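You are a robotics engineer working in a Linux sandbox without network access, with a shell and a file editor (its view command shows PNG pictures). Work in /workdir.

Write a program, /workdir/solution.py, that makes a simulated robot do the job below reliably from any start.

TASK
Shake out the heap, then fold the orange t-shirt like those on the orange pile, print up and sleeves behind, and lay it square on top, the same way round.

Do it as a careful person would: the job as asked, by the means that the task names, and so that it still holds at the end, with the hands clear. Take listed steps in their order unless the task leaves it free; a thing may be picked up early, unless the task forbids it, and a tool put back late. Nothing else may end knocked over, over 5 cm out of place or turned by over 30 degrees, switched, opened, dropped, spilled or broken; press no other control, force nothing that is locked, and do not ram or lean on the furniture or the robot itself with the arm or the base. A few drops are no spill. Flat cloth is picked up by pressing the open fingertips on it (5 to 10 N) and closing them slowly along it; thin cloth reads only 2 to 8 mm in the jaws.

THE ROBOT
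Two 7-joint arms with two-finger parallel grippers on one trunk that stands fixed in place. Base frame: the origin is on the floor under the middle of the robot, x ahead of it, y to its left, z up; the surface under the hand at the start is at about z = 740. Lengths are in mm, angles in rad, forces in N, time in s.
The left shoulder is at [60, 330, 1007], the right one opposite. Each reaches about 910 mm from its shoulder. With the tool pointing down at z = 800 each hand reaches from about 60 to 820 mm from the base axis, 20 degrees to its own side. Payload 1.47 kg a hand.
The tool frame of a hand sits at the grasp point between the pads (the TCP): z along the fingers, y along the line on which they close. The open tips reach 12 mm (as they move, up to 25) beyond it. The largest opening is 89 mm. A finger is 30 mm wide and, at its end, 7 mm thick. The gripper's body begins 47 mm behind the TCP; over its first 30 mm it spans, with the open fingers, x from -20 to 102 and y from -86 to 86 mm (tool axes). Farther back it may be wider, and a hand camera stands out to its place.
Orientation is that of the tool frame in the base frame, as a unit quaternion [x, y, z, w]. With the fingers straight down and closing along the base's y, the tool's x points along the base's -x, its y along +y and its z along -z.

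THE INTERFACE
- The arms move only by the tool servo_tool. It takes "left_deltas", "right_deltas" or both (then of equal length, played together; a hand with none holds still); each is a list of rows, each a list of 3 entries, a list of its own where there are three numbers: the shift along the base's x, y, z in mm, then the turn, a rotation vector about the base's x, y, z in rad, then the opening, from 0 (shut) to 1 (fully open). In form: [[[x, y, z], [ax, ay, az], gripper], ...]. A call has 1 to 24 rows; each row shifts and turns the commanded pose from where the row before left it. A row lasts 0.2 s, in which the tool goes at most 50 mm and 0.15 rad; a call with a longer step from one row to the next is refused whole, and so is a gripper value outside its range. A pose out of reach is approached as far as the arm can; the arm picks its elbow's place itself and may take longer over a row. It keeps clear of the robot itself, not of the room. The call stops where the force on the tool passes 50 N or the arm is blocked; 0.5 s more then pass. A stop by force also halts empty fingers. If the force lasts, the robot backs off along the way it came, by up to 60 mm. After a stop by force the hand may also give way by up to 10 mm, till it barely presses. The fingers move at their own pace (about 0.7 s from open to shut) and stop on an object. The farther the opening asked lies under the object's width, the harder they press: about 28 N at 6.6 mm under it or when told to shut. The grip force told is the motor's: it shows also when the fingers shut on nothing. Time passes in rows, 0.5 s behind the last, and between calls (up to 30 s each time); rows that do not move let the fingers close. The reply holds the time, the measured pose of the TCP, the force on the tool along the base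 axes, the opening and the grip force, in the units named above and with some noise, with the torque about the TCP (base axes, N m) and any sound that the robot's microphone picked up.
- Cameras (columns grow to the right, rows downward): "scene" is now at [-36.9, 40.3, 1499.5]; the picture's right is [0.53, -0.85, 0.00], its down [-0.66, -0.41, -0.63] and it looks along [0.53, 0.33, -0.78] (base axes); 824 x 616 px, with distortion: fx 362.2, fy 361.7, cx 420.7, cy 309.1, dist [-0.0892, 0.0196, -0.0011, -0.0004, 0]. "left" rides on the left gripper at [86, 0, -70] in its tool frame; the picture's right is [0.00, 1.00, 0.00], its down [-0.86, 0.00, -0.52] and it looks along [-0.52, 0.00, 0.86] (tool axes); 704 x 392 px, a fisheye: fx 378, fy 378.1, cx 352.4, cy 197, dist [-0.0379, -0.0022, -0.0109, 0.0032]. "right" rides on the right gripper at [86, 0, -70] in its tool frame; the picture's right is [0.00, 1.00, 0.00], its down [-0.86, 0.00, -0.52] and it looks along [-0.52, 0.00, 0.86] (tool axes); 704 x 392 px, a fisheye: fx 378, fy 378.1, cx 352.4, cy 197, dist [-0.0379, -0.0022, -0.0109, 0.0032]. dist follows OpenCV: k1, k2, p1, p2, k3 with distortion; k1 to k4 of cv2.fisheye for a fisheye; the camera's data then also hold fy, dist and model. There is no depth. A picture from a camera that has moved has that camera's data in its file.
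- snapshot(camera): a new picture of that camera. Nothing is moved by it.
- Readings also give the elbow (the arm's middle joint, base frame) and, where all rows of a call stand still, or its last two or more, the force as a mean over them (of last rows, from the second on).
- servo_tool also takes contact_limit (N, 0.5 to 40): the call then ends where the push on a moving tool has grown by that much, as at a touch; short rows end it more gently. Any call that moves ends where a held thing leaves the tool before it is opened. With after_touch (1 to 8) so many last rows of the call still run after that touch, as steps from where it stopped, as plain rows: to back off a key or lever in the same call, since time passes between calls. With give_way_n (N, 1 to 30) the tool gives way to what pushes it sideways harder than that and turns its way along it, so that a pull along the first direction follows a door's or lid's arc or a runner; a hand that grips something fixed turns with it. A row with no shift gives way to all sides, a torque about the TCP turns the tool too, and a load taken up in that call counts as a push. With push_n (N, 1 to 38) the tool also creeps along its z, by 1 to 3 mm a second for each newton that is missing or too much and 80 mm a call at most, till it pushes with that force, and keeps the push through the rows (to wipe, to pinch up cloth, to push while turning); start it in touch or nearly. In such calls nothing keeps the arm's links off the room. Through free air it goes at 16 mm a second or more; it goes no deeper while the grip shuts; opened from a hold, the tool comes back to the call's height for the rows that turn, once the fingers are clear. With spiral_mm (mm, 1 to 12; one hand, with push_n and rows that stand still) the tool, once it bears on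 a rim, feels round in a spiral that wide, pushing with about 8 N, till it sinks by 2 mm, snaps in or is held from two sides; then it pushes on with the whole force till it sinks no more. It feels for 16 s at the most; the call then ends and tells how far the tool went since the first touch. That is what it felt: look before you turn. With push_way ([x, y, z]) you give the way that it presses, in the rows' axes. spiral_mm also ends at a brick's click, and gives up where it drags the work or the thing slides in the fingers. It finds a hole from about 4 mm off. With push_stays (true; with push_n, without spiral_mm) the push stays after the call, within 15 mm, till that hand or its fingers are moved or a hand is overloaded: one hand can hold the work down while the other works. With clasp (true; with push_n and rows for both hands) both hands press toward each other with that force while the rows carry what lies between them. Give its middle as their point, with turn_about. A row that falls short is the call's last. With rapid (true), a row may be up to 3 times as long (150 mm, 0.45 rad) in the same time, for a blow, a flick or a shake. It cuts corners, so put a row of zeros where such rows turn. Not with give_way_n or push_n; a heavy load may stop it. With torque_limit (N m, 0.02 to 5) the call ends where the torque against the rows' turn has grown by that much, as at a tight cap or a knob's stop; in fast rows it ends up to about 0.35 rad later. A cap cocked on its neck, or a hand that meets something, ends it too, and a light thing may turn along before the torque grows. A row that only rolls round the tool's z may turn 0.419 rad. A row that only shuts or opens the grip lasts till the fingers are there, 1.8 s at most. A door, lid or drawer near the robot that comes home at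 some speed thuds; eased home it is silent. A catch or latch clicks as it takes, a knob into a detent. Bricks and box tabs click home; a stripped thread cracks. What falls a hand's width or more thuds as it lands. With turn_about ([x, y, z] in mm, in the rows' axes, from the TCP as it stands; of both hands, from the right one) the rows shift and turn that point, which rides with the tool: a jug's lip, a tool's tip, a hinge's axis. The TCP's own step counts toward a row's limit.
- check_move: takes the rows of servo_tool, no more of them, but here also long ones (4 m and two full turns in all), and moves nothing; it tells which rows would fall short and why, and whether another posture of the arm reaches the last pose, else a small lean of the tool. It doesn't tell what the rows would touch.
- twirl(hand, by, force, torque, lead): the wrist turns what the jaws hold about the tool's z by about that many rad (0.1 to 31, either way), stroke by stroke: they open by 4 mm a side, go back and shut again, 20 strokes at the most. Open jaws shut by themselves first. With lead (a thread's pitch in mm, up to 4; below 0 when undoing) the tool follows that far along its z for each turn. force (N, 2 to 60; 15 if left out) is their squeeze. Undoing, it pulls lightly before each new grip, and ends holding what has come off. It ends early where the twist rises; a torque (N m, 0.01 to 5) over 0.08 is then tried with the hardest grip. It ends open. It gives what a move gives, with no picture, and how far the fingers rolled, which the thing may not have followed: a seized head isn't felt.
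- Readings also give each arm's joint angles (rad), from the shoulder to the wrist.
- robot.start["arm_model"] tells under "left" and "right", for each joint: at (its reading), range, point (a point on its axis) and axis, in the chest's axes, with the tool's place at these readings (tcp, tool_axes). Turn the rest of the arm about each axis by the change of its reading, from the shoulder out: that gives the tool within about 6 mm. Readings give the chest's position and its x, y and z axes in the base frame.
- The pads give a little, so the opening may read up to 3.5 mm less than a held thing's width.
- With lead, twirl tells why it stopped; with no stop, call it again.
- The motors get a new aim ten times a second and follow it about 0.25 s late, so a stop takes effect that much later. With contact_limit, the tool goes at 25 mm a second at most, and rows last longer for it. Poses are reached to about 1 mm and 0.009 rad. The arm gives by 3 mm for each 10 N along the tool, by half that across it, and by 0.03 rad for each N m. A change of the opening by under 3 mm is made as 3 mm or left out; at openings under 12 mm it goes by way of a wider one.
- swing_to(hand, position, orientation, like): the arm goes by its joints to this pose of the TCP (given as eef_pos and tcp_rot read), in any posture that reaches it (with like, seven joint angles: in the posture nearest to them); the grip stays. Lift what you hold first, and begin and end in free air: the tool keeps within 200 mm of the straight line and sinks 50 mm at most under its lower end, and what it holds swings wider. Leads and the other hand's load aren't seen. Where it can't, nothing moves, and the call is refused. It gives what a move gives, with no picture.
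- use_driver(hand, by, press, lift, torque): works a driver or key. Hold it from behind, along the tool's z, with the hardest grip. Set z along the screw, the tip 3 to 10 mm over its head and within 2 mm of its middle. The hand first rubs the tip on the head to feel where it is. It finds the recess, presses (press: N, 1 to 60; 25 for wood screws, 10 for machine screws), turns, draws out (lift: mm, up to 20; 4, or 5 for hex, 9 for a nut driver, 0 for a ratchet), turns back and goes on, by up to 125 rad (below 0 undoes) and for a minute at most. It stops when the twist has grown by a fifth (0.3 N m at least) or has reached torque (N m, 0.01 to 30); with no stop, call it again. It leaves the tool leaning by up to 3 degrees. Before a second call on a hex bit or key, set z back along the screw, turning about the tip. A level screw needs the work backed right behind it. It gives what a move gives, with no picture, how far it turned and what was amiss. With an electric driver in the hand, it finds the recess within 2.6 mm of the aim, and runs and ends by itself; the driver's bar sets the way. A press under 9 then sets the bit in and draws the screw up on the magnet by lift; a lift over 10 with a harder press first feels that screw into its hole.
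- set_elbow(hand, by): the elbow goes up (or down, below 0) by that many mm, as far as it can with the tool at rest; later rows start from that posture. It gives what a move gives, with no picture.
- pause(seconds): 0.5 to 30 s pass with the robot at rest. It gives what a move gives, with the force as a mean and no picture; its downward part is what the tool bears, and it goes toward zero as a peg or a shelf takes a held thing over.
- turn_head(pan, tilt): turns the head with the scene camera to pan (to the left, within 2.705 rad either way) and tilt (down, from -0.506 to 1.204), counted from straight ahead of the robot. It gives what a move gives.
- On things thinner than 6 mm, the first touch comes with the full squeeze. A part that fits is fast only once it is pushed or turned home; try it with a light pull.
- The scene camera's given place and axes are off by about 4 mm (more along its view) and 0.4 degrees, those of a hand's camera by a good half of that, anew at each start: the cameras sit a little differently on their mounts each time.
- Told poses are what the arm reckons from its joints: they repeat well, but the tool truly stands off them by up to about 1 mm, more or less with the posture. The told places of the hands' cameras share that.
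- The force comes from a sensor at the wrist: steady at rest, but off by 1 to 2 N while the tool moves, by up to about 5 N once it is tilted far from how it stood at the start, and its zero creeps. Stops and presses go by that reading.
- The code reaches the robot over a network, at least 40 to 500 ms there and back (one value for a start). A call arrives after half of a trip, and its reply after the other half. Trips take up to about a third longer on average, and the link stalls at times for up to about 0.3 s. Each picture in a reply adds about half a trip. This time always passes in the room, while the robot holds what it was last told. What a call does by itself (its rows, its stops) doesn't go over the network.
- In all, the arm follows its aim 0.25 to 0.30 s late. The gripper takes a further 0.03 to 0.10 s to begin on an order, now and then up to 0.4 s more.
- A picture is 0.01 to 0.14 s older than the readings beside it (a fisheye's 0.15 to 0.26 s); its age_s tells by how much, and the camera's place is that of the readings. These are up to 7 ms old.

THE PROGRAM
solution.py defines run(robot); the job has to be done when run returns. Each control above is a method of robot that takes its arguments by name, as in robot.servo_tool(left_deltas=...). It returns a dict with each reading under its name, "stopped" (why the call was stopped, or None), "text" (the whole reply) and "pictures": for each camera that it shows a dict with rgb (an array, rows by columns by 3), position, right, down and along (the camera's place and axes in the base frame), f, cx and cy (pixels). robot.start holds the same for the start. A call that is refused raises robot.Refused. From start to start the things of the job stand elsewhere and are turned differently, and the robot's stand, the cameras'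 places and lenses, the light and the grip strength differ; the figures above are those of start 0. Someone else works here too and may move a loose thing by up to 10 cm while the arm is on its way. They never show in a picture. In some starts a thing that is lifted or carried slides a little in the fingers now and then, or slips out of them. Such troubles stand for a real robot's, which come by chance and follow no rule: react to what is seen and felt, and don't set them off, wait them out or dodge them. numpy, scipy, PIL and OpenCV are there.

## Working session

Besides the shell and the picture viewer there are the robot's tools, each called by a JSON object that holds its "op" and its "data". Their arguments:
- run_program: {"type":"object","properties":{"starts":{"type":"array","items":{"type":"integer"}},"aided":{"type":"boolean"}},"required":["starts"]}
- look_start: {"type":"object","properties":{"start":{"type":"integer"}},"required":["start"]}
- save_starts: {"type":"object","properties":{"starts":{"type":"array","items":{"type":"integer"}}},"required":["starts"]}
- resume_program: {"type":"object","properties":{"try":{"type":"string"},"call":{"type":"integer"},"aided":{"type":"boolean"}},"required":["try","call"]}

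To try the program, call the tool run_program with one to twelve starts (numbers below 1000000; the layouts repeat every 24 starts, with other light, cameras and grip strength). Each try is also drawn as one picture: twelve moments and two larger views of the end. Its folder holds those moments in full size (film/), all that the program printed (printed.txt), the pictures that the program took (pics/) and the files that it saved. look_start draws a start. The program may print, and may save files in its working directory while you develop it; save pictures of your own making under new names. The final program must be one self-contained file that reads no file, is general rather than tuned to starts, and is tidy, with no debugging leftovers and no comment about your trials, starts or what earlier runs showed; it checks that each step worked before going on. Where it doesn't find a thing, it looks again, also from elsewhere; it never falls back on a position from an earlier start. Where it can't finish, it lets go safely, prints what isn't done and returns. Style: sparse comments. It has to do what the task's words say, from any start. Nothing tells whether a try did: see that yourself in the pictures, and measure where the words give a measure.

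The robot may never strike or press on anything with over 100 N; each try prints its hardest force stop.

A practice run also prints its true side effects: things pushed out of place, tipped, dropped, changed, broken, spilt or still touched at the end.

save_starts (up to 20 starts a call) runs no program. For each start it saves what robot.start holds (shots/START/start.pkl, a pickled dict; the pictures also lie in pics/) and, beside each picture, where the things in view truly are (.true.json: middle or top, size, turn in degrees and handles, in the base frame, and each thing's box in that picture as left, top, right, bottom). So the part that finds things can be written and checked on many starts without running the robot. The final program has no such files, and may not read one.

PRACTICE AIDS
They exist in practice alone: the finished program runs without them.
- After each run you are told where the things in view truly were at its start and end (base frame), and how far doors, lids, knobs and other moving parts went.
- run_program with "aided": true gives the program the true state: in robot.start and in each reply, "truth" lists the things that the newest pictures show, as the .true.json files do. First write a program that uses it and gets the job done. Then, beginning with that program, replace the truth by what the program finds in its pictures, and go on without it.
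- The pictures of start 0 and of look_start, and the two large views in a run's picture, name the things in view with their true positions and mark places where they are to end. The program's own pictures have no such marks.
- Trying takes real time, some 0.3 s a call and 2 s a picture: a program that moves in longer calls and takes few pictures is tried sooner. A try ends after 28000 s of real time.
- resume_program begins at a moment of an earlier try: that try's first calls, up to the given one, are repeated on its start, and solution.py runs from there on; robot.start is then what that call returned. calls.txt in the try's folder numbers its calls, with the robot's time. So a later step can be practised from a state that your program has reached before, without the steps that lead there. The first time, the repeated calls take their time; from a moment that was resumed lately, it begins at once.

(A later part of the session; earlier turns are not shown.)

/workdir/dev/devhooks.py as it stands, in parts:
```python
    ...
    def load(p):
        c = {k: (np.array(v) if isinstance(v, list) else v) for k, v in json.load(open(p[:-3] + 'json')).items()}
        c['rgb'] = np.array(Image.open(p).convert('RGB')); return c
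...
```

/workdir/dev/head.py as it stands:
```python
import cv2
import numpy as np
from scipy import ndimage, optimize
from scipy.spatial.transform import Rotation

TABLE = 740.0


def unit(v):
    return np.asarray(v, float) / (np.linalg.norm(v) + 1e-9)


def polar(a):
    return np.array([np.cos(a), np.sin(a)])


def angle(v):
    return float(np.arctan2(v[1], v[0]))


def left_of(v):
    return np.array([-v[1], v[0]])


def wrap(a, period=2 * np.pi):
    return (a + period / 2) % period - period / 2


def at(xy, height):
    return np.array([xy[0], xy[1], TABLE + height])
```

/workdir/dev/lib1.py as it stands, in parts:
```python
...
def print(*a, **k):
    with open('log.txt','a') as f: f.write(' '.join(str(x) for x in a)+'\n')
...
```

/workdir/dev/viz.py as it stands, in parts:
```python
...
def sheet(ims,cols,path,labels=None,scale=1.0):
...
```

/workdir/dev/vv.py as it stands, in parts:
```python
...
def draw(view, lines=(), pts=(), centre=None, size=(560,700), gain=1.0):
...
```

```bash
cd /workdir/dev; cat vs.py vf.py vr.py vv.py steps.py pin.py; ls /workdir/runs | tr '\n' ' '; ls /workdir/runs/012_start4 /workdir/runs/012_start4/pics; cat /workdir/runs/012_start4/log.txt; cat /workdir/runs/012_start4/calls.txt | cut -c1-200 | head -120; nproc; free -g
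```

```text
import sys
from vv import *
def views(run, starts, idx, out='/tmp/v.png', cols=4, size=(700,1000), centre=(520,330), scale=0.6):
    ims=[];labels=[]
    for s in starts:
        fs=sorted(glob.glob(f'/workdir/runs/{run}_start{s}/view*.png'))
        for i in (idx if idx is not None else range(len(fs))):
            if -len(fs)<=i<len(fs):
                ims.append(draw(np.array(Image.open(fs[i])).astype(np.float32),centre=centre,size=size)); labels.append(f'{s}:{os.path.basename(fs[i])[4:-4]}')
    sheet(ims,cols,out,labels,scale)
if __name__=='__main__':
    a=sys.argv
    views(a[1],a[2].split(','),None if a[3]=='all' else [int(k) for k in a[3].split(',')],cols=int(a[4]) if len(a)>4 else 4,scale=float(a[5]) if len(a)>5 else 0.6)
import sys
from vv import *
def rows(run,starts,pick=None,s=2.4,U=(-270,270),out='/tmp/v.png'):
    R=[]
    for st in starts:
        d=f'/workdir/runs/{run}_start{st}'; n=0; seq=[]; top=None
        for l in open(d+'/log.txt'):
            w=l.replace('[',' ').replace(']',' ').split()
            if w[1]=='view': n=int(w[2])
            if w[1]=='flat': seq=[n]; a=float(w[-1]); top=None
            if w[1]=='edges':
                seq.append(n)
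                if top is None: top=(float(w[3]),float(w[4]))
        if top is None: continue
        if pick: seq=[seq[k] for k in pick if -len(seq)<=k<len(seq)]
        ims=[own(f'{d}/view{k:02d}.png',top,a,U=U,s=s) for k in seq]
        for im,k in zip(ims,seq): cv2.putText(im,f'{st}:{k}',(2,12),0,0.4,(255,255,0),1)
        R.append(ims)
    c=max(len(r) for r in R)
    sheet([im for r in R for im in r+[np.zeros_like(r[0])]*(c-len(r))],c,out)
if __name__=='__main__':
    rows(sys.argv[1],sys.argv[2].split(','),[int(k) for k in sys.argv[3].split(',')] if len(sys.argv)>3 and sys.argv[3]!='all' else None, float(sys.argv[4]) if len(sys.argv)>4 else 2.4)
import sys
from vv import *
r=sys.argv[1]; c=eval(sys.argv[2]); first=int(sys.argv[3]) if len(sys.argv)>3 else 1
ims=[];lab=[]
for f in sorted(glob.glob(f'/workdir/runs/{r}/view*.png'))[first:]:
    ims.append(draw(np.array(Image.open(f)).astype(np.float32),centre=c,size=(540,800),gain=1.15)); lab.append(f[-6:-4])
sheet(ims,int(sys.argv[4]) if len(sys.argv)>4 else 4,'/tmp/v.png',lab,0.75)
from viz import load, pics, sheet, Image, glob, os, re, json, pickle
exec(open('/workdir/dev/head.py').read()); exec(open('/workdir/dev/vision.py').read())
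np.set_printoptions(suppress=True, precision=2, linewidth=200)
def px(p): return np.round((np.asarray(p)-ORIGIN)/MM).astype(np.int32)
def draw(view, lines=(), pts=(), centre=None, size=(560,700), gain=1.0):
    im=np.clip(view*gain,0,255).astype(np.uint8).copy()
    for l,c in lines: cv2.polylines(im,[px(l)],True,c,1)
    for p,c in pts: cv2.circle(im,tuple(int(a) for a in px(p)),4,c,1)
    if centre is not None:
        im=cv2.copyMakeBorder(im,300,300,300,300,cv2.BORDER_CONSTANT)
        c=px(centre)+300; a,b=int(size[0]/MM/2),int(size[1]/MM/2)
        im=im[c[1]-b:c[1]+b,c[0]-a:c[0]+a]
    return np.ascontiguousarray(im.transpose(1,0,2)[::-1,::-1])
def own(v, top, a, U=(-270,270), V=(-30,450), s=1.2, gain=1.15, marks=(-95,0,95)):
    if isinstance(v,str): v=np.array(Image.open(v)).astype(np.float32)
    UU,VV=np.meshgrid(np.arange(U[1],U[0],-s),np.arange(V[1],V[0],-s))
    P=np.array(top)+np.stack([UU,VV],-1)@np.array([left_of(polar(a)),polar(a)])
    im=np.clip(np.stack([sample(v[...,k],P) for k in range(3)],-1)*gain,0,255).astype(np.uint8)
    for g in marks: im[::4,int((U[1]-g)/s)]=(0,255,255)
    for g in range(0,V[1],100): im[int((V[1]-g)/s),::4]=(0,255,255)
    return im
import sys,re,glob
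run=sys.argv[1]
for d in sorted(glob.glob(f'/workdir/runs/{run}_start*'),key=lambda d:int(d.split('start')[-1])):
    out=[]
    for l in open(d+'/log.txt'):
        w=l.split()
        if w[1]=='truth' and w[2]!='photo': out.append(w[2][:4])
        elif w[1]=='TROUBLE': out.append('!'+' '.join(w[2:9]))
        elif w[1]=='early': out.append('e'+w[2][0])
        elif w[1] in('fold','drape'): out.append(w[1][0].upper())
    print(d.split('start')[-1],' '.join(out))
import sys,re,glob
for d in sys.argv[1:]:
    L=[l for l in open(f'/workdir/runs/{d}/calls.log')]
    rec=[]
    for l in L:
        t=float(l.split()[0]); hs=re.findall(r'\| (\w) \[([^\]]*)\] q \[([^\]]*)\] F \[([^\]]*)\] w ([-\d.]+) g ([-\d.]+)',l)
        rec.append((t,[(h,[int(a) for a in p.split()],[float(a) for a in f.split(',')],float(w),float(g)) for h,p,q,f,w,g in hs],l.split(' g ')[-1].split(' ',1)[-1].strip()))
    out=[]
    for a,b in zip(rec,rec[1:]):
        for x,y in zip(a[1],b[1]):
            if x[3]>30 and y[3]<12: out.append(f"{y[0]}@{b[0]:.0f} {b[0]-a[0]:.1f}s z{x[1][2]}>{y[1][2]} F{x[2][2]:.0f}>{y[2][2]:.0f} w{y[3]} g{y[4]:.0f}")
        if b[2]: out.append('STOP '+b[2][:90])
    print(d,' | '.join(out))
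002_start1 004_start0 005_start0 005_start1 005_start2 005_start3 005_start4 005_start5 006_start0 006_start1 006_start10 006_start11 006_start12 006_start15 006_start2 006_start3 006_start6 006_start7 006_start8 006_start9 007_start1 008_start0 008_start1 008_start10 008_start11 008_start12 008_start15 008_start2 008_start3 008_start6 008_start7 008_start8 008_start9 009_start3 010_start8 011_start3 012_start0 012_start1 012_start10 012_start11 012_start13 012_start18 012_start2 012_start23 012_start4 012_start5 012_start6 012_start7 /workdir/runs/012_start4:
calls.log
calls.txt
film
film.png
log.txt
pics
printed.txt
solution.py
view01.png
view02.png
view03.png
view04.png
view05.png
view06.png
view07.png
view08.png
view09.png
view10.png
view11.png

/workdir/runs/012_start4/pics:
000_left.json
000_left.png
000_right.json
000_right.png
000_scene.json
000_scene.png
002_left.json
002_left.png
005_left.json
005_left.png
018_left.json
018_left.png
021_left.json
021_left.png
033_left.json
033_left.png
035_left.json
035_left.png
046_left.json
046_left.png
049_left.json
049_left.png
060_left.json
060_left.png
063_left.json
063_left.png
072_left.json
072_left.png
074_left.json
074_left.png
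083_left.json
083_left.png
085_left.json
085_left.png
094_left.json
094_left.png
096_left.json
096_left.png
105_left.json
105_left.png
107_left.json
107_left.png
109_left.json
109_left.png
111_left.json
111_left.png
119_scene.json
119_scene.png
121_scene.json
121_scene.png
123_scene.json
123_scene.png
125_scene.json
125_scene.png
128_left.json
128_left.png
130_left.json
130_left.png
0/0 P {'hold': 130, 'crease': 102, 'hem': 86, 'sweep': 15, 'drag': -10, 'high': 275, 'low': 200, 'back': -25, 'end': 0, 'endgap': 20, 'bite': 0.5, 'du': 76, 'dv': 27, 'squeeze': None}
5/13 view 1
5/13 survey 192 726 152 843
30/309 view 2
30/309 truth heap [[425 584 754] [382 677 753] [359 622 741] [341 515 741]] [306 585 749] 0.27 792
37/360 pinch [[3.5 9.5]]
54/567 view 3
54/567 truth hang [[300 465 764] [490 327 749] [405 333 752] [382 772 753]] [295 552 742] 0.45 780
54/567 collar 100 9.55 0.754 [[0.368 96] [-0.0552 0]]
63/628 pinch [[2.8 27.9] [3.1 27.8]]
67/690 diagonal 442
78/774 view 4
78/775 truth diagonal [[388 384 758] [558 184 742] [250 315 750] [581 656 752]] [346 560 742] 0.72 769
78/775 collar 107 12.3 0.597 [[0.426 96] [0.44 96]]
78/775 face 0.0116 0
88/819 pinch [[3.1 28.5] [2.8 28.1]]
88/819 plan [115 [222.  404.5] [1. 0.] 31.5 65.5 52.4]
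93/875 shoulders 313 72.5
106/954 view 5
106/954 truth shoulders [[636 537 742] [632 243 742] [325 154 753] [330 613 751]] [224 387 742] 0.94 763
106/954 collar 105 11.6 0.53 [[0.489 96] [0.482 96]]
106/954 flat [157 156 158 154 155 156] [241 240] 429 -0.0229 0.0233
106/954 face 0.00943 0
106/954 sleeve 241 125
106/954 sleeve -240 111
113/988 pinch [[3.1 28.5]]
113/988 fold 1 224 149 107
123/1061 view 6
123/1061 edges 1 [214.76 398.58] [77 80 80 81 88 92 98 104 110 115] [132 221 248 218 161 162 163 164 165 165]
130/1097 pinch [[3.5 27.4]]
130/1097 fold 1 114 390 9.33
139/1144 view 7
139/1144 edges 1 [215.32 400.72] [75 79 81 83 89 95 101 104 107 104] [136 220 247 219 159 160 159 159 160 158]
147/1178 pinch [[4.5 7.3]]
147/1178 fold -1 223 149 104
156/1285 view 8
156/1285 edges 1 [216.13 388.48] [83 86 90 93 101 107 112 116 119 118] [74 72 71 72 70 76 80 105 127 128]
163/1331 pinch [[3.8 27.9]]
163/1331 fold -1 130 363 24.1
171/1382 view 9
171/1382 edges 1 [217.04 387.48] [83 87 92 95 102 109 113 117 120 119] [73 71 72 74 75 79 82 84 83 74]
178/1392 view 10
178/1392 pile [323.12   5.21] [217 181] 0.151
187/1438 pinch [[3.8 10.1] [2.4 9.4]]
187/1438 drape 127 19.5 34.4
197/1550 truth photo [[421 78 807] [425 -31 802] [409 -42 1065] [424 42 1078]] [354 8 1191] 0.09 1221
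201/1587 truth photo [[388 130 751] [382 -46 805] [240 -39 931] [250 39 945]] [170 7 1054] 0.28 1085
203/1614 truth photo [[382 137 749] [380 -47 809] [213 -42 855] [223 40 867]] [153 8 979] 0.31 1010
207/1667 truth photo [[383 141 742] [395 -44 783] [299 -36 791] [296 59 788]] [380 7 822] 0.29 842
215/1704 view 11
215/1704 truth end [[383 141 742] [393 -45 788] [311 -34 792] [296 59 789]] [425 1 783] 0.32 819
1 2.8 s servo_tool
2 3.3 s snapshot
3 5.0 s servo_tool
4 5.5 s snapshot
5 7.9 s turn_head
6 10.9 s servo_tool
7 12.6 s servo_tool
8 15.3 s servo_tool
9 17.8 s servo_tool
10 19.6 s servo_tool
11 23.6 s servo_tool
12 25.8 s servo_tool
13 28.1 s servo_tool
14 28.4 s snapshot
15 30.0 s servo_tool
16 30.4 s snapshot
17 32.9 s servo_tool
18 34.3 s servo_tool
19 36.8 s servo_tool
20 39.4 s servo_tool
21 42.5 s servo_tool
22 47.5 s servo_tool
23 49.7 s servo_tool
24 52.0 s servo_tool
25 52.4 s snapshot
26 53.9 s servo_tool
27 54.3 s snapshot
28 58.6 s servo_tool
29 60.7 s servo_tool
30 63.1 s servo_tool
31 66.7 s servo_tool
32 70.2 s servo_tool
33 73.4 s servo_tool
34 76.5 s servo_tool
35 76.8 s snapshot
36 78.4 s servo_tool
37 78.8 s snapshot
38 82.9 s servo_tool
39 85.4 s servo_tool
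40 87.7 s servo_tool
41 92.9 s servo_tool
42 97.0 s servo_tool
43 100.2 s servo_tool
44 103.8 s servo_tool
45 104.3 s snapshot
46 105.8 s servo_tool
47 106.3 s snapshot
48 109.2 s servo_tool
49 110.7 s servo_tool
50 113.0 s servo_tool
51 117.0 s servo_tool
52 119.0 s servo_tool
53 121.1 s servo_tool
54 121.5 s snapshot
55 123.1 s servo_tool
56 123.6 s snapshot
57 126.0 s servo_tool
58 127.6 s servo_tool
59 130.1 s servo_tool
60 131.9 s servo_tool
61 133.8 s servo_tool
62 136.6 s servo_tool
63 137.0 s snapshot
64 139.4 s servo_tool
65 139.9 s snapshot
66 142.7 s servo_tool
67 144.1 s servo_tool
68 146.6 s servo_tool
69 150.1 s servo_tool
70 152.0 s servo_tool
71 154.2 s servo_tool
72 154.6 s snapshot
73 156.2 s servo_tool
74 156.6 s snapshot
75 159.3 s servo_tool
76 160.8 s servo_tool
77 163.3 s servo_tool
78 165.1 s servo_tool
79 167.1 s servo_tool
80 169.3 s servo_tool
81 169.7 s snapshot
82 171.3 s servo_tool
83 171.7 s snapshot
84 175.4 s servo_tool
85 175.8 s snapshot
86 177.5 s servo_tool
87 177.9 s snapshot
88 181.5 s servo_tool
89 185.0 s servo_tool
90 187.4 s servo_tool
91 192.2 s servo_tool
92 196.9 s servo_tool
93 197.4 s snapshot
94 200.8 s servo_tool
95 201.2 s snapshot
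96 203.2 s servo_tool
97 203.6 s snapshot
98 207.3 s servo_tool
99 207.7 s snapshot
100 210.2 s servo_tool
101 212.6 s servo_tool
102 213.0 s snapshot
103 214.6 s servo_tool
104 215.1 s snapshot
2
               total        used        free      shared  buff/cache   available
Mem:               3           0           3           0           0           3
Swap:              0           0           0
```

View /workdir/start0/pics/000_scene.png

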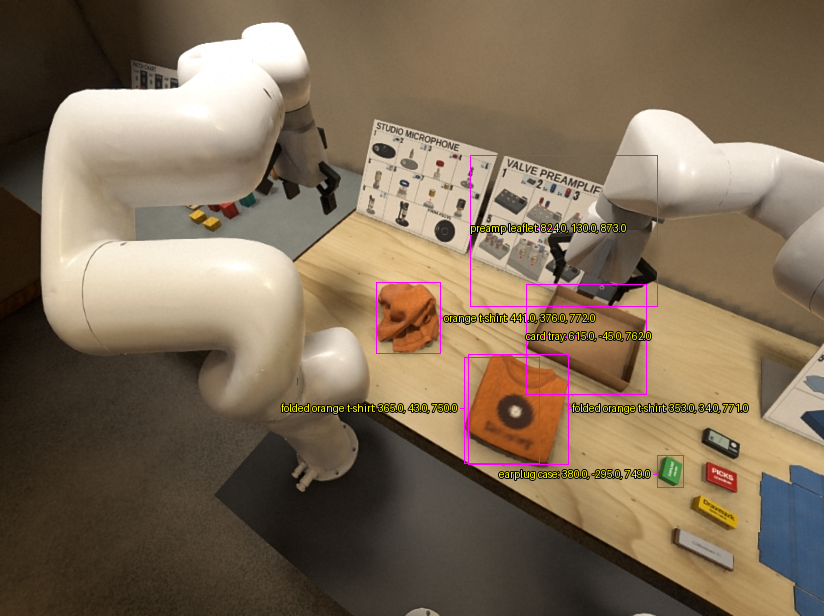

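```bash
cd /workdir/dev; python3 vf.py 012 4,6,13,11 all 2.0; cp /tmp/v.png /tmp/v1.png; python3 vs.py 012 4,6,13,11 -1 4 0.6; cp /tmp/v.png /tmp/v2.png; python3 steps.py 012
```

```text
0 heap hang diag hang !stopped in row 7 (left hand): the lost hang !stopped in row 1 (left hand): the lost end
1 heap hang diag hang diag hang eT !stopped in row 1 (left hand): the lost end
2 heap hang diag shou F F F F !the pinch is empty end
4 heap hang diag shou F F F F D end
5 heap hang eT diag hang diag hang diag end
6 heap hang diag shou F F F F !the pinch is empty end
7 heap hang diag shou F F F F D !stopped in row 2 (left hand): the end
10 heap hang eT diag hang diag hang diag end
11 heap hang diag shou F F F F D end
13 heap hang diag shou F F F F D end
18 heap hang diag shou F F F F !the pinch is empty end
23 heap hang eF diag hang eT diag hang !the pinch is empty lost end
```

View /tmp/v1.png

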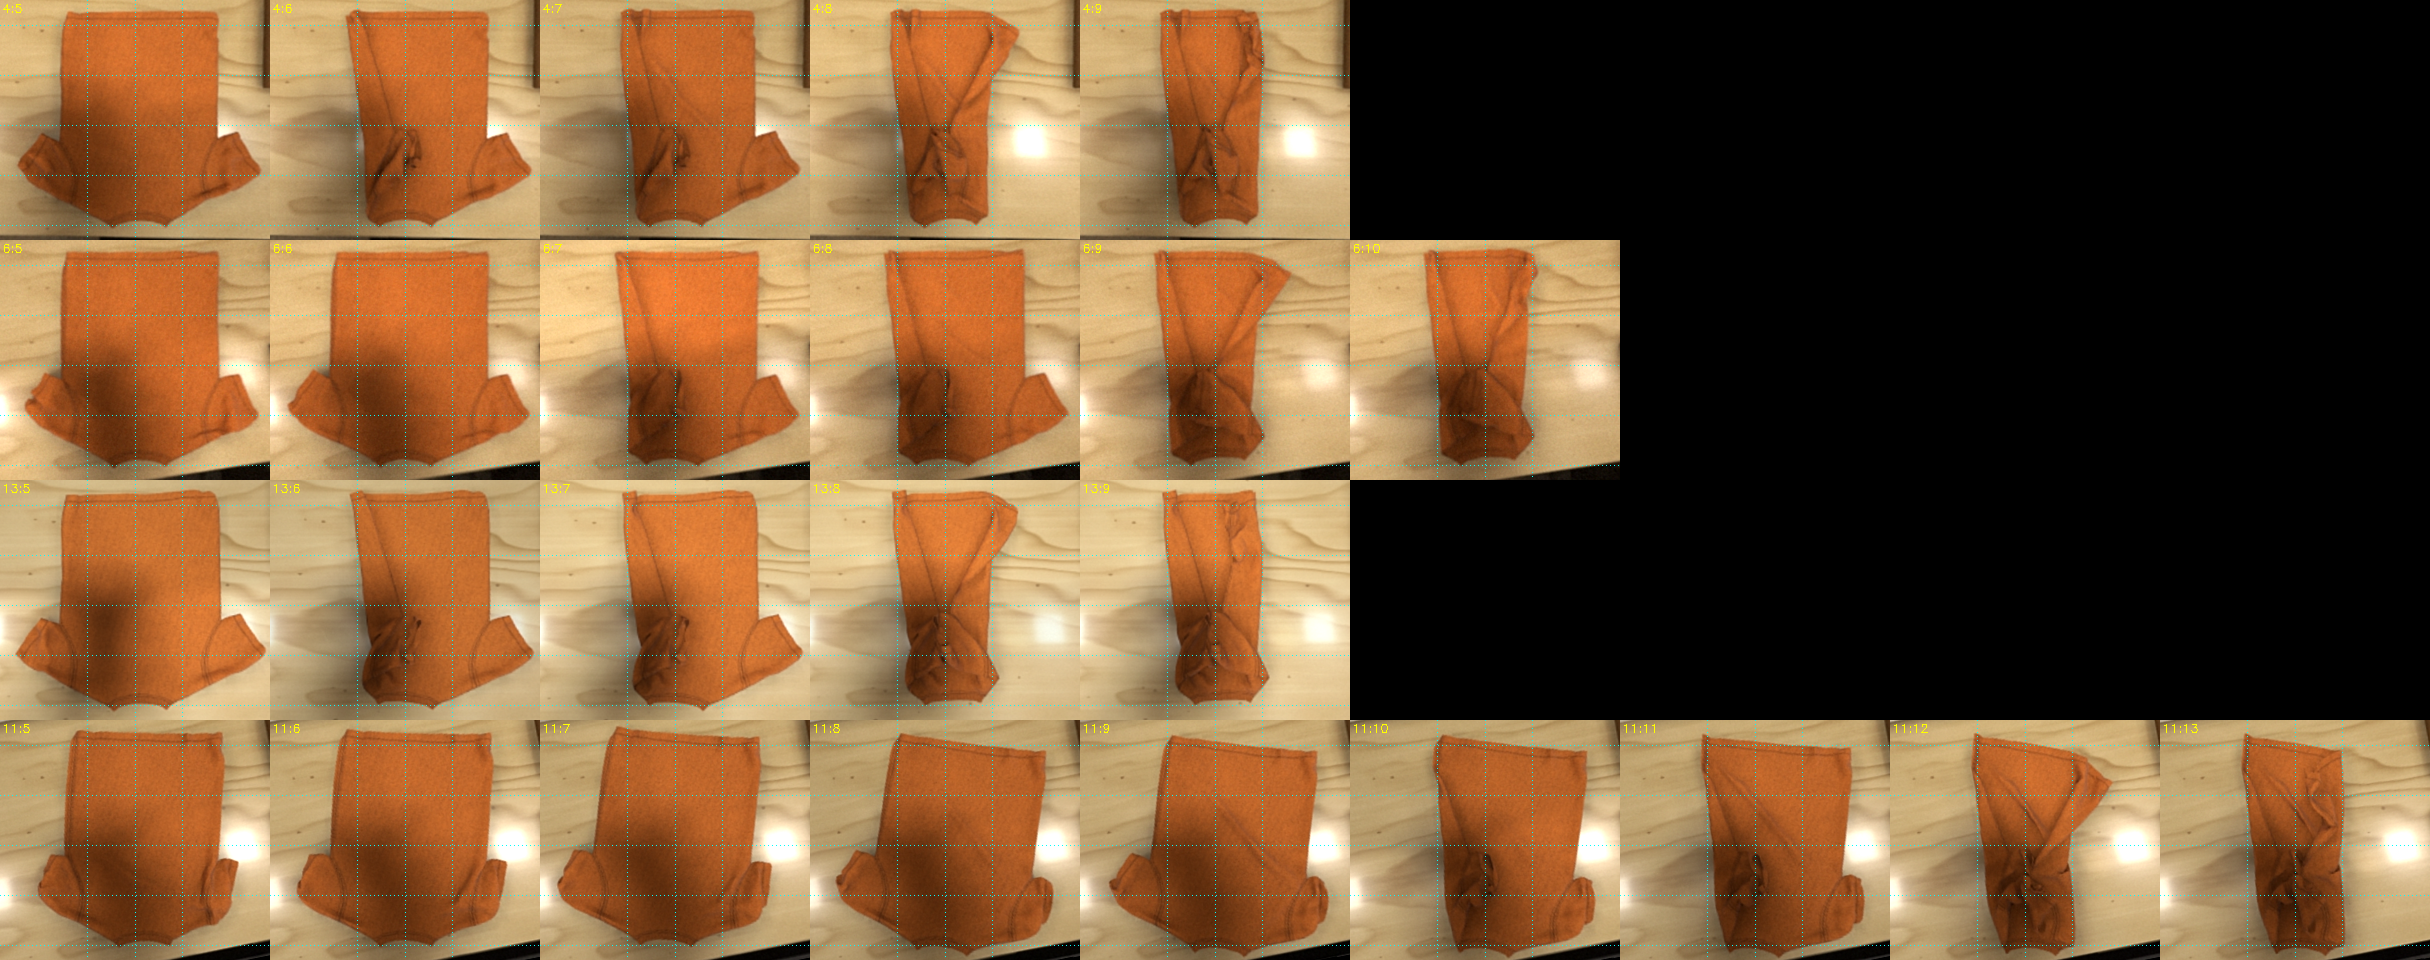

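View /tmp/v2.png

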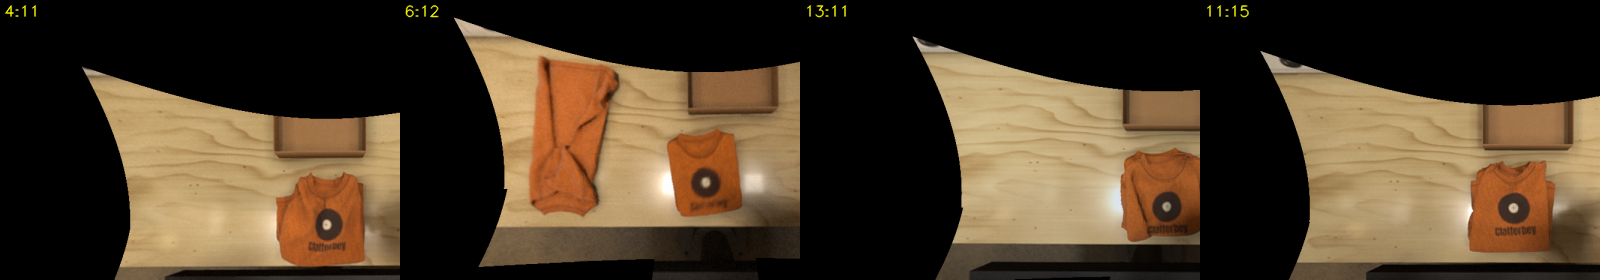

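```bash
cd /workdir/dev; cat > vt.py <<'E'
import sys
from vv import *
def states(run, starts=None):
    out=[]
    for d in sorted(glob.glob(f'/workdir/runs/{run}_start*'),key=lambda d:int(d.split('start')[-1])):
        st=d.split('start')[-1]
        if starts and st not in starts: continue
        n=0
        for l in open(d+'/log.txt'):
            w=l.split()
            if w[1]=='view': n=int(w[2])
            if w[1]=='truth' and w[2] not in('photo','end'):
                nums=[float(a) for a in re.findall(r'-?\d+\.?\d*',' '.join(w[3:]))]
                out.append(dict(run=run,start=st,n=n,tag=w[2],corners=np.reshape(nums[:12],(4,3)),neck=np.array(nums[12:15]),file=f'{d}/view{n:02d}.png'))
    return out
def show(S,cols=6,scale=0.62,size=(560,760),out='/tmp/v.png',extra=None):
    ims=[];lab=[]
    for s in S:
        v=np.array(Image.open(s['file'])).astype(np.float32)
        c=np.vstack([s['corners'],s['neck']])[:,:2]
        pts=[(p,col) for p,col in zip(c,[(0,0,255),(0,0,255),(0,255,0),(0,255,0),(255,255,255)])]
        lines=[]
        if extra: 
            l,p=extra(s,v); lines+=l; pts+=p
        ims.append(draw(v,lines,pts,centre=(c.min(0)+c.max(0))/2,size=size,gain=1.15)); lab.append(f"{s['run']}:{s['start']}:{s['n']} {s['tag'][:4]}")
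    sheet(ims,cols,out,lab,scale)
if __name__=='__main__':
    a=sys.argv
    S=[s for r in a[1].split(',') for s in states(r,None if a[2]=='all' else a[2].split(',')) if a[3]=='all' or s['tag'] in a[3].split(',')]
    show(S,int(a[4]) if len(a)>4 else 6,float(a[5]) if len(a)>5 else 0.62)
E
python3 vt.py 012 all hang 5 0.75; cp /tmp/v.png /tmp/v1.png; python3 vt.py 012 all diagonal 5 0.75
```

```text
(no output)
```

View /tmp/v1.png

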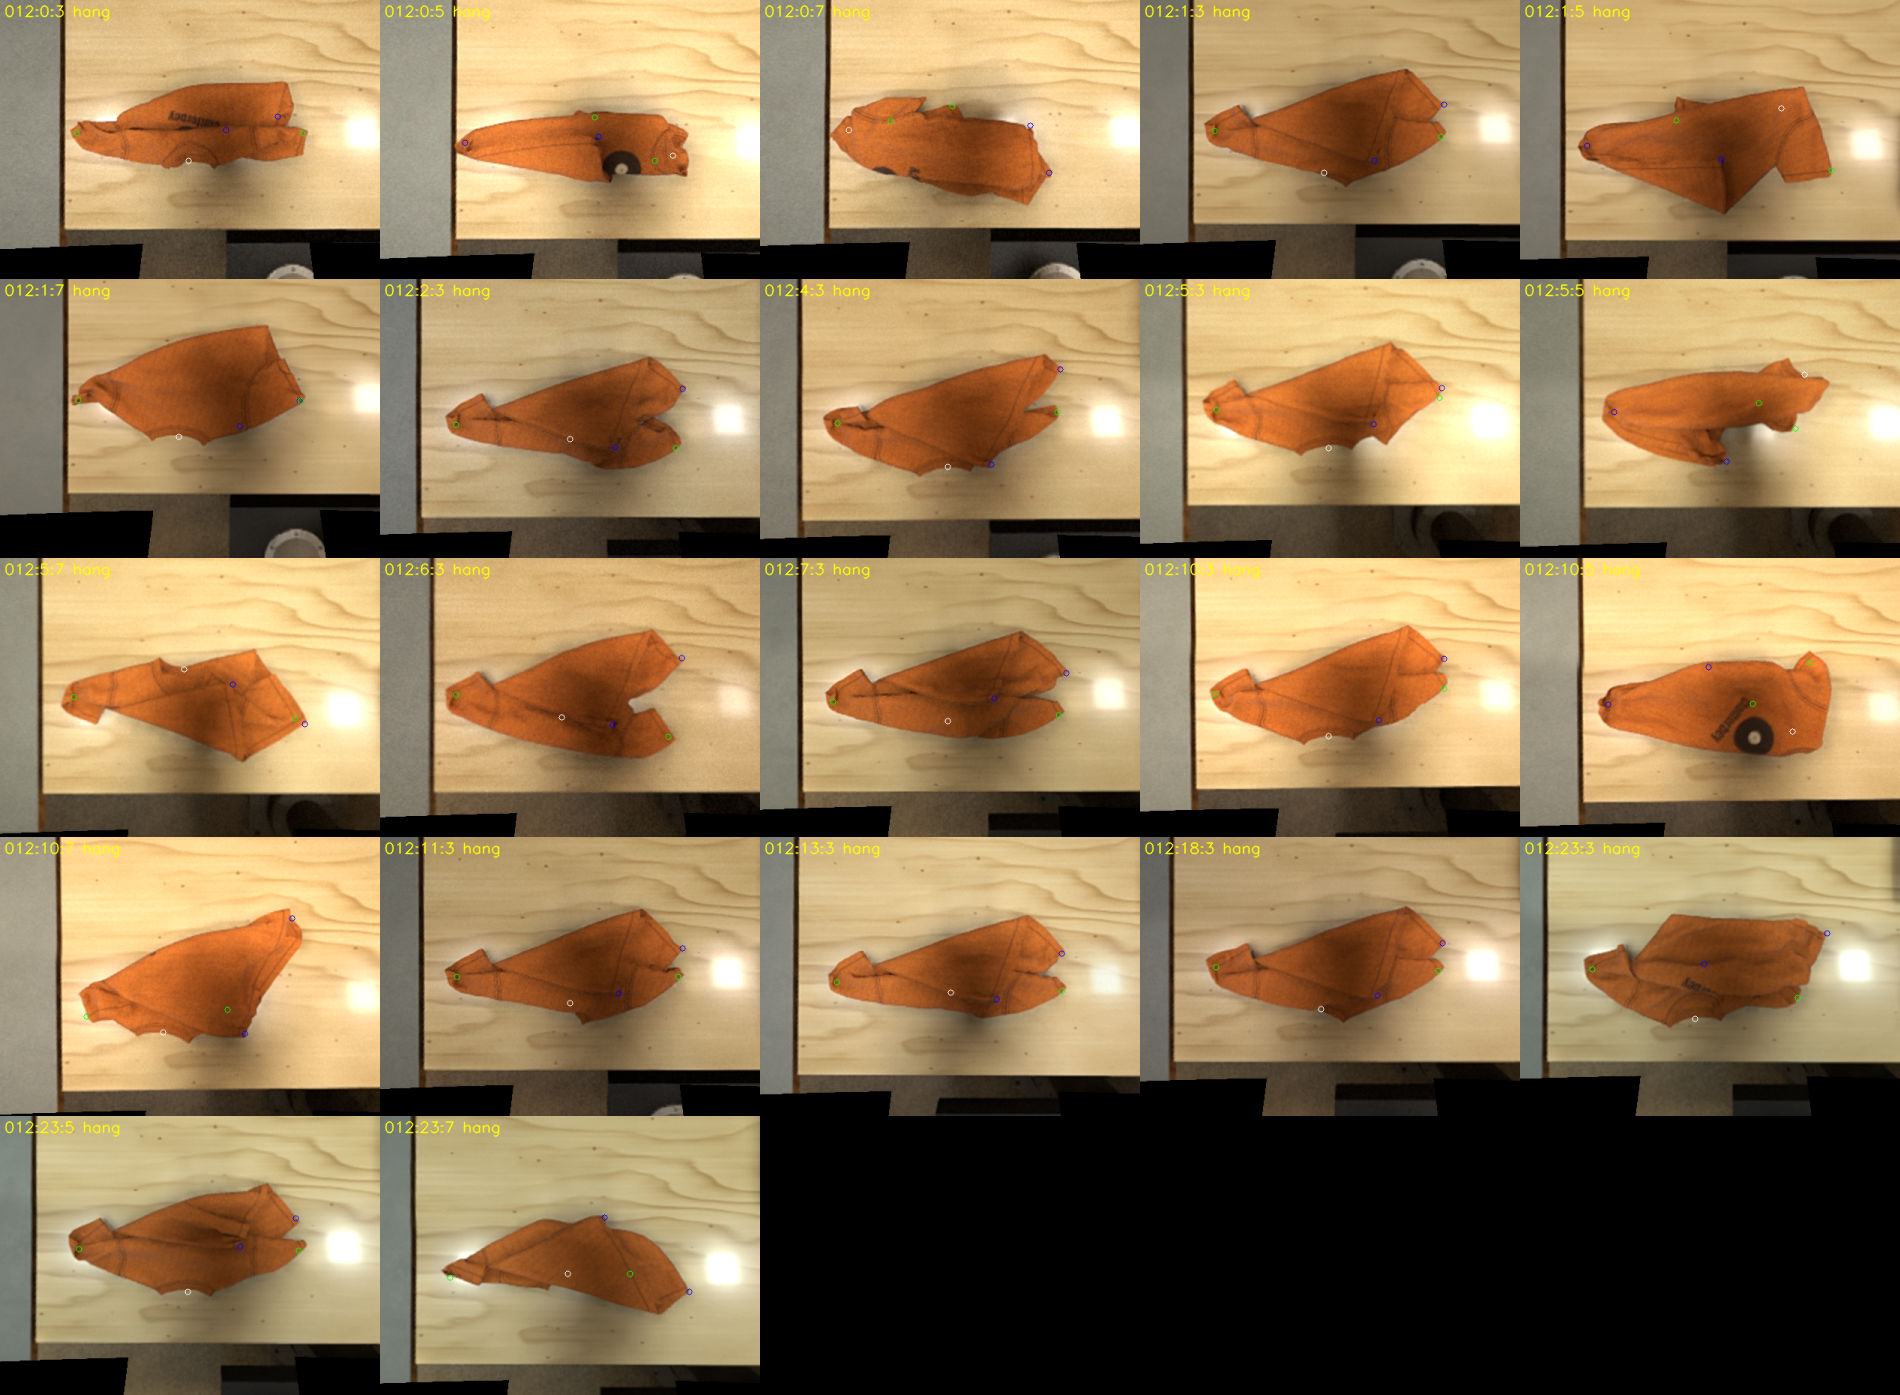

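View /tmp/v.png

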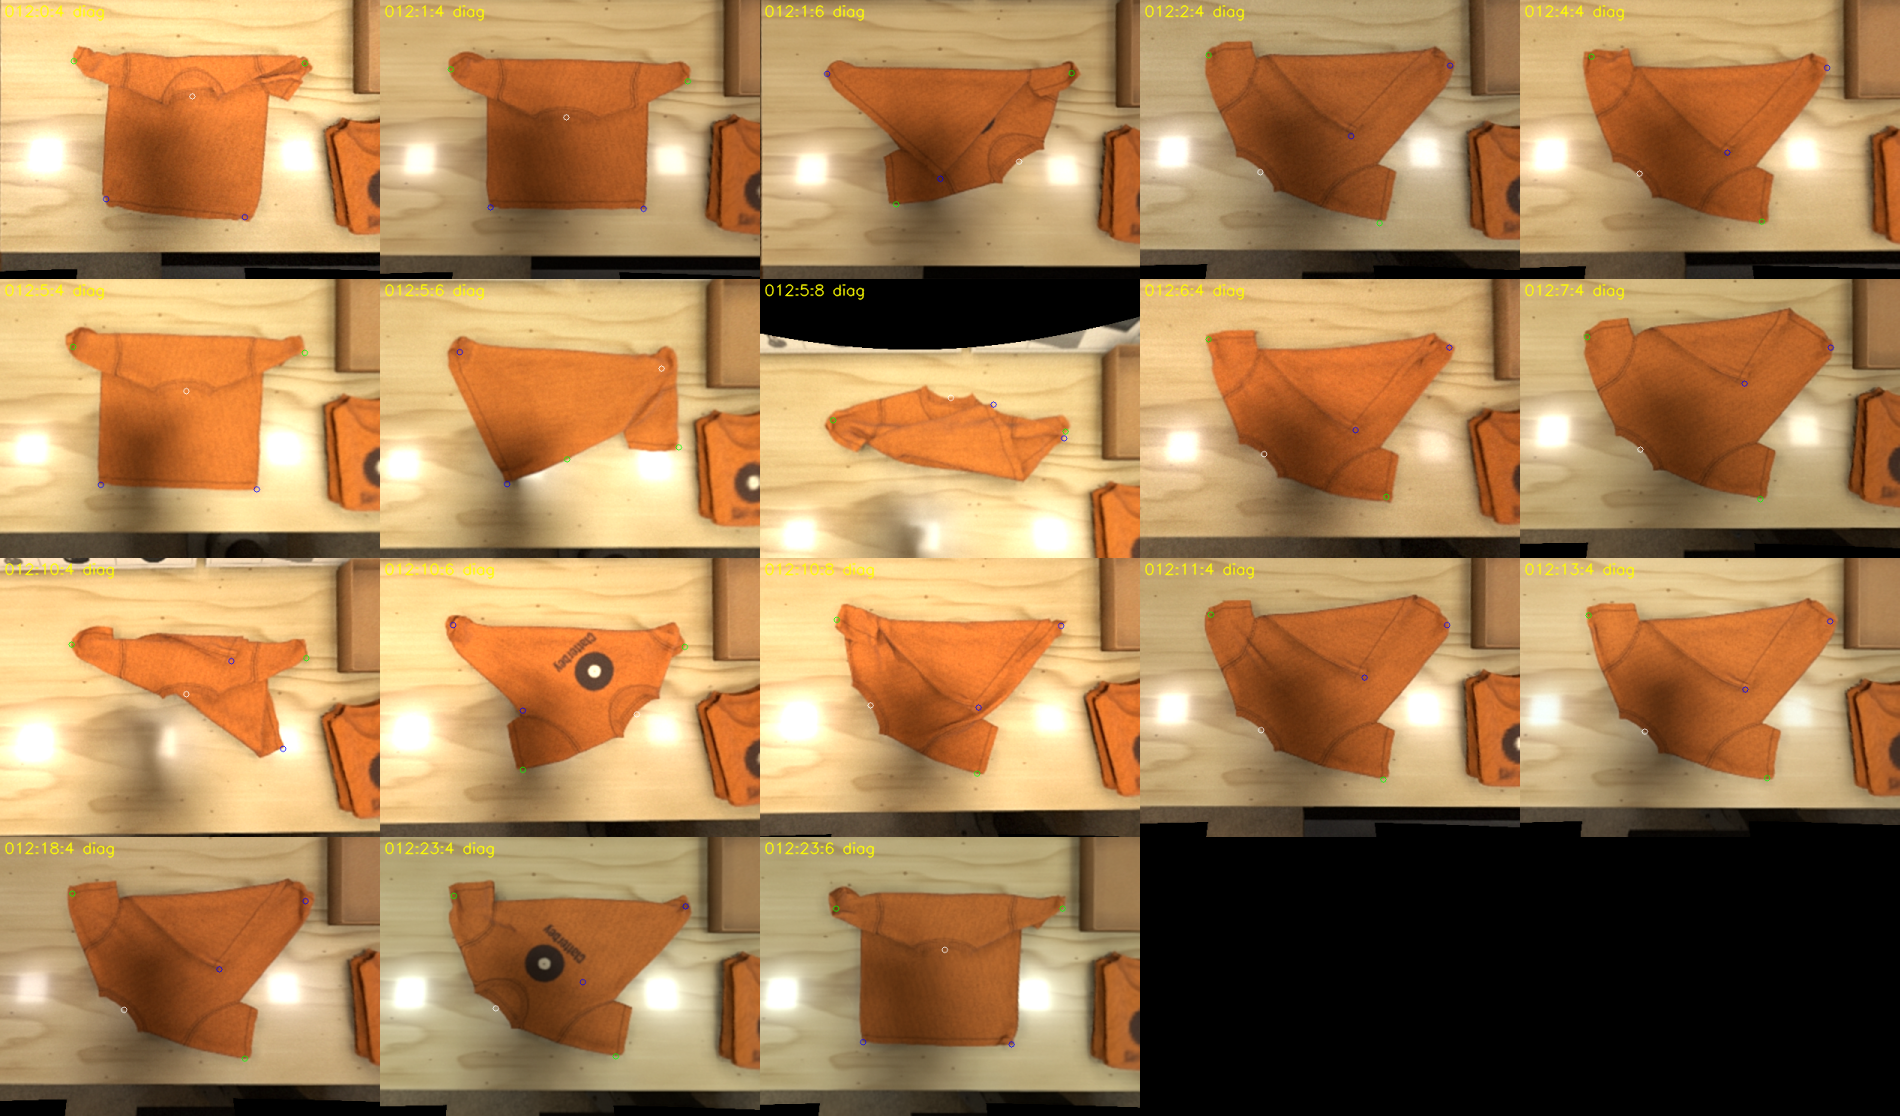

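```bash
cd /workdir; python3 - <<'E'
import json,glob
f=sorted(glob.glob('shots/*/pics/*scene.true.json'))[0]
d=json.load(open(f)); 
for t in (d if isinstance(d,list) else d.get('things',d)):
    if 'shirt' in str(t): print(t)
E
cat runs/011_start3/log.txt | cut -c1-220; cd dev; python3 vr.py 011_start3 '(480,420)' 1 5
```

```text
{'name': 'orange t-shirt', 'centre': [441.0, 376.0, 772.0], 'corners': [[334.0, 396.0, 745.0], [397.0, 281.0, 760.0], [533.0, 365.0, 747.0], [516.0, 471.0, 744.0]], 'top_z': 846.0, 'own_corners': [[438.0, 438.0, 742.0], [438.0, 389.0, 741.0], [345.0, 344.0, 741.0], [512.0, 424.0, 741.0]], 'lies_open': 0.2, 'neck': [420.0, 288.0, 744.0], 'box': [376, 282, 440, 353]}
{'name': 'folded orange t-shirt', 'centre': [353.0, 34.0, 771.0], 'size': [189.0, 229.0, 21.0], 'yaw': -83.0, 'tilt': 0, 'foot_top_z': [761.0, 782.0], 'box': [468, 354, 568, 464]}
{'name': 'folded orange t-shirt', 'centre': [365.0, 43.0, 750.0], 'size': [189.0, 229.0, 21.0], 'yaw': -85.0, 'tilt': 0, 'foot_top_z': [738.0, 762.0], 'box': [464, 357, 539, 463]}
103/2 view 1
103/2 survey 345 802 30 740
108/13 view 2
108/13 fit [359.02 270.07] -0.0121 [ 2.72  4.5   6.59 17.13]
108/13 sleeve 222 123
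113/44 pinch [[2.4 27.8]]
116/58 sleeve -216 112
120/80 pinch [[5.4 4.4]]
126/103 view 3
133/124 pinch [[5.1 3]]
133/127 photo
133/127 fold 1 152 385 45.2
135/144 photo
142/164 view 4
149/190 pinch [[3.1 28.3]]
149/195 photo
149/195 fold 1 220 148 106
153/227 photo
158/246 view 5
166/277 pinch [[4.1 28.2]]
166/281 photo
166/281 fold -1 213 147 99.8
169/336 photo
176/370 view 6
182/389 pinch [[2.7 27.9]]
182/392 photo
182/392 fold -1 142 385 34.9
184/410 photo
189/434 view 7
195/446 view 8
195/446 pile [512.19 -76.61] [214 177] 0.128
202/480 pinch [[4.1 10.8] [4.4 6.9]]
207/526 photo
211/557 photo
215/594 photo
219/642 photo
225/677 view 9
225/677 truth  [[650 -47 773] [636 -138 763] [516 -129 797] [480 -85 802]] [603 -111 810] 0.23 838
```

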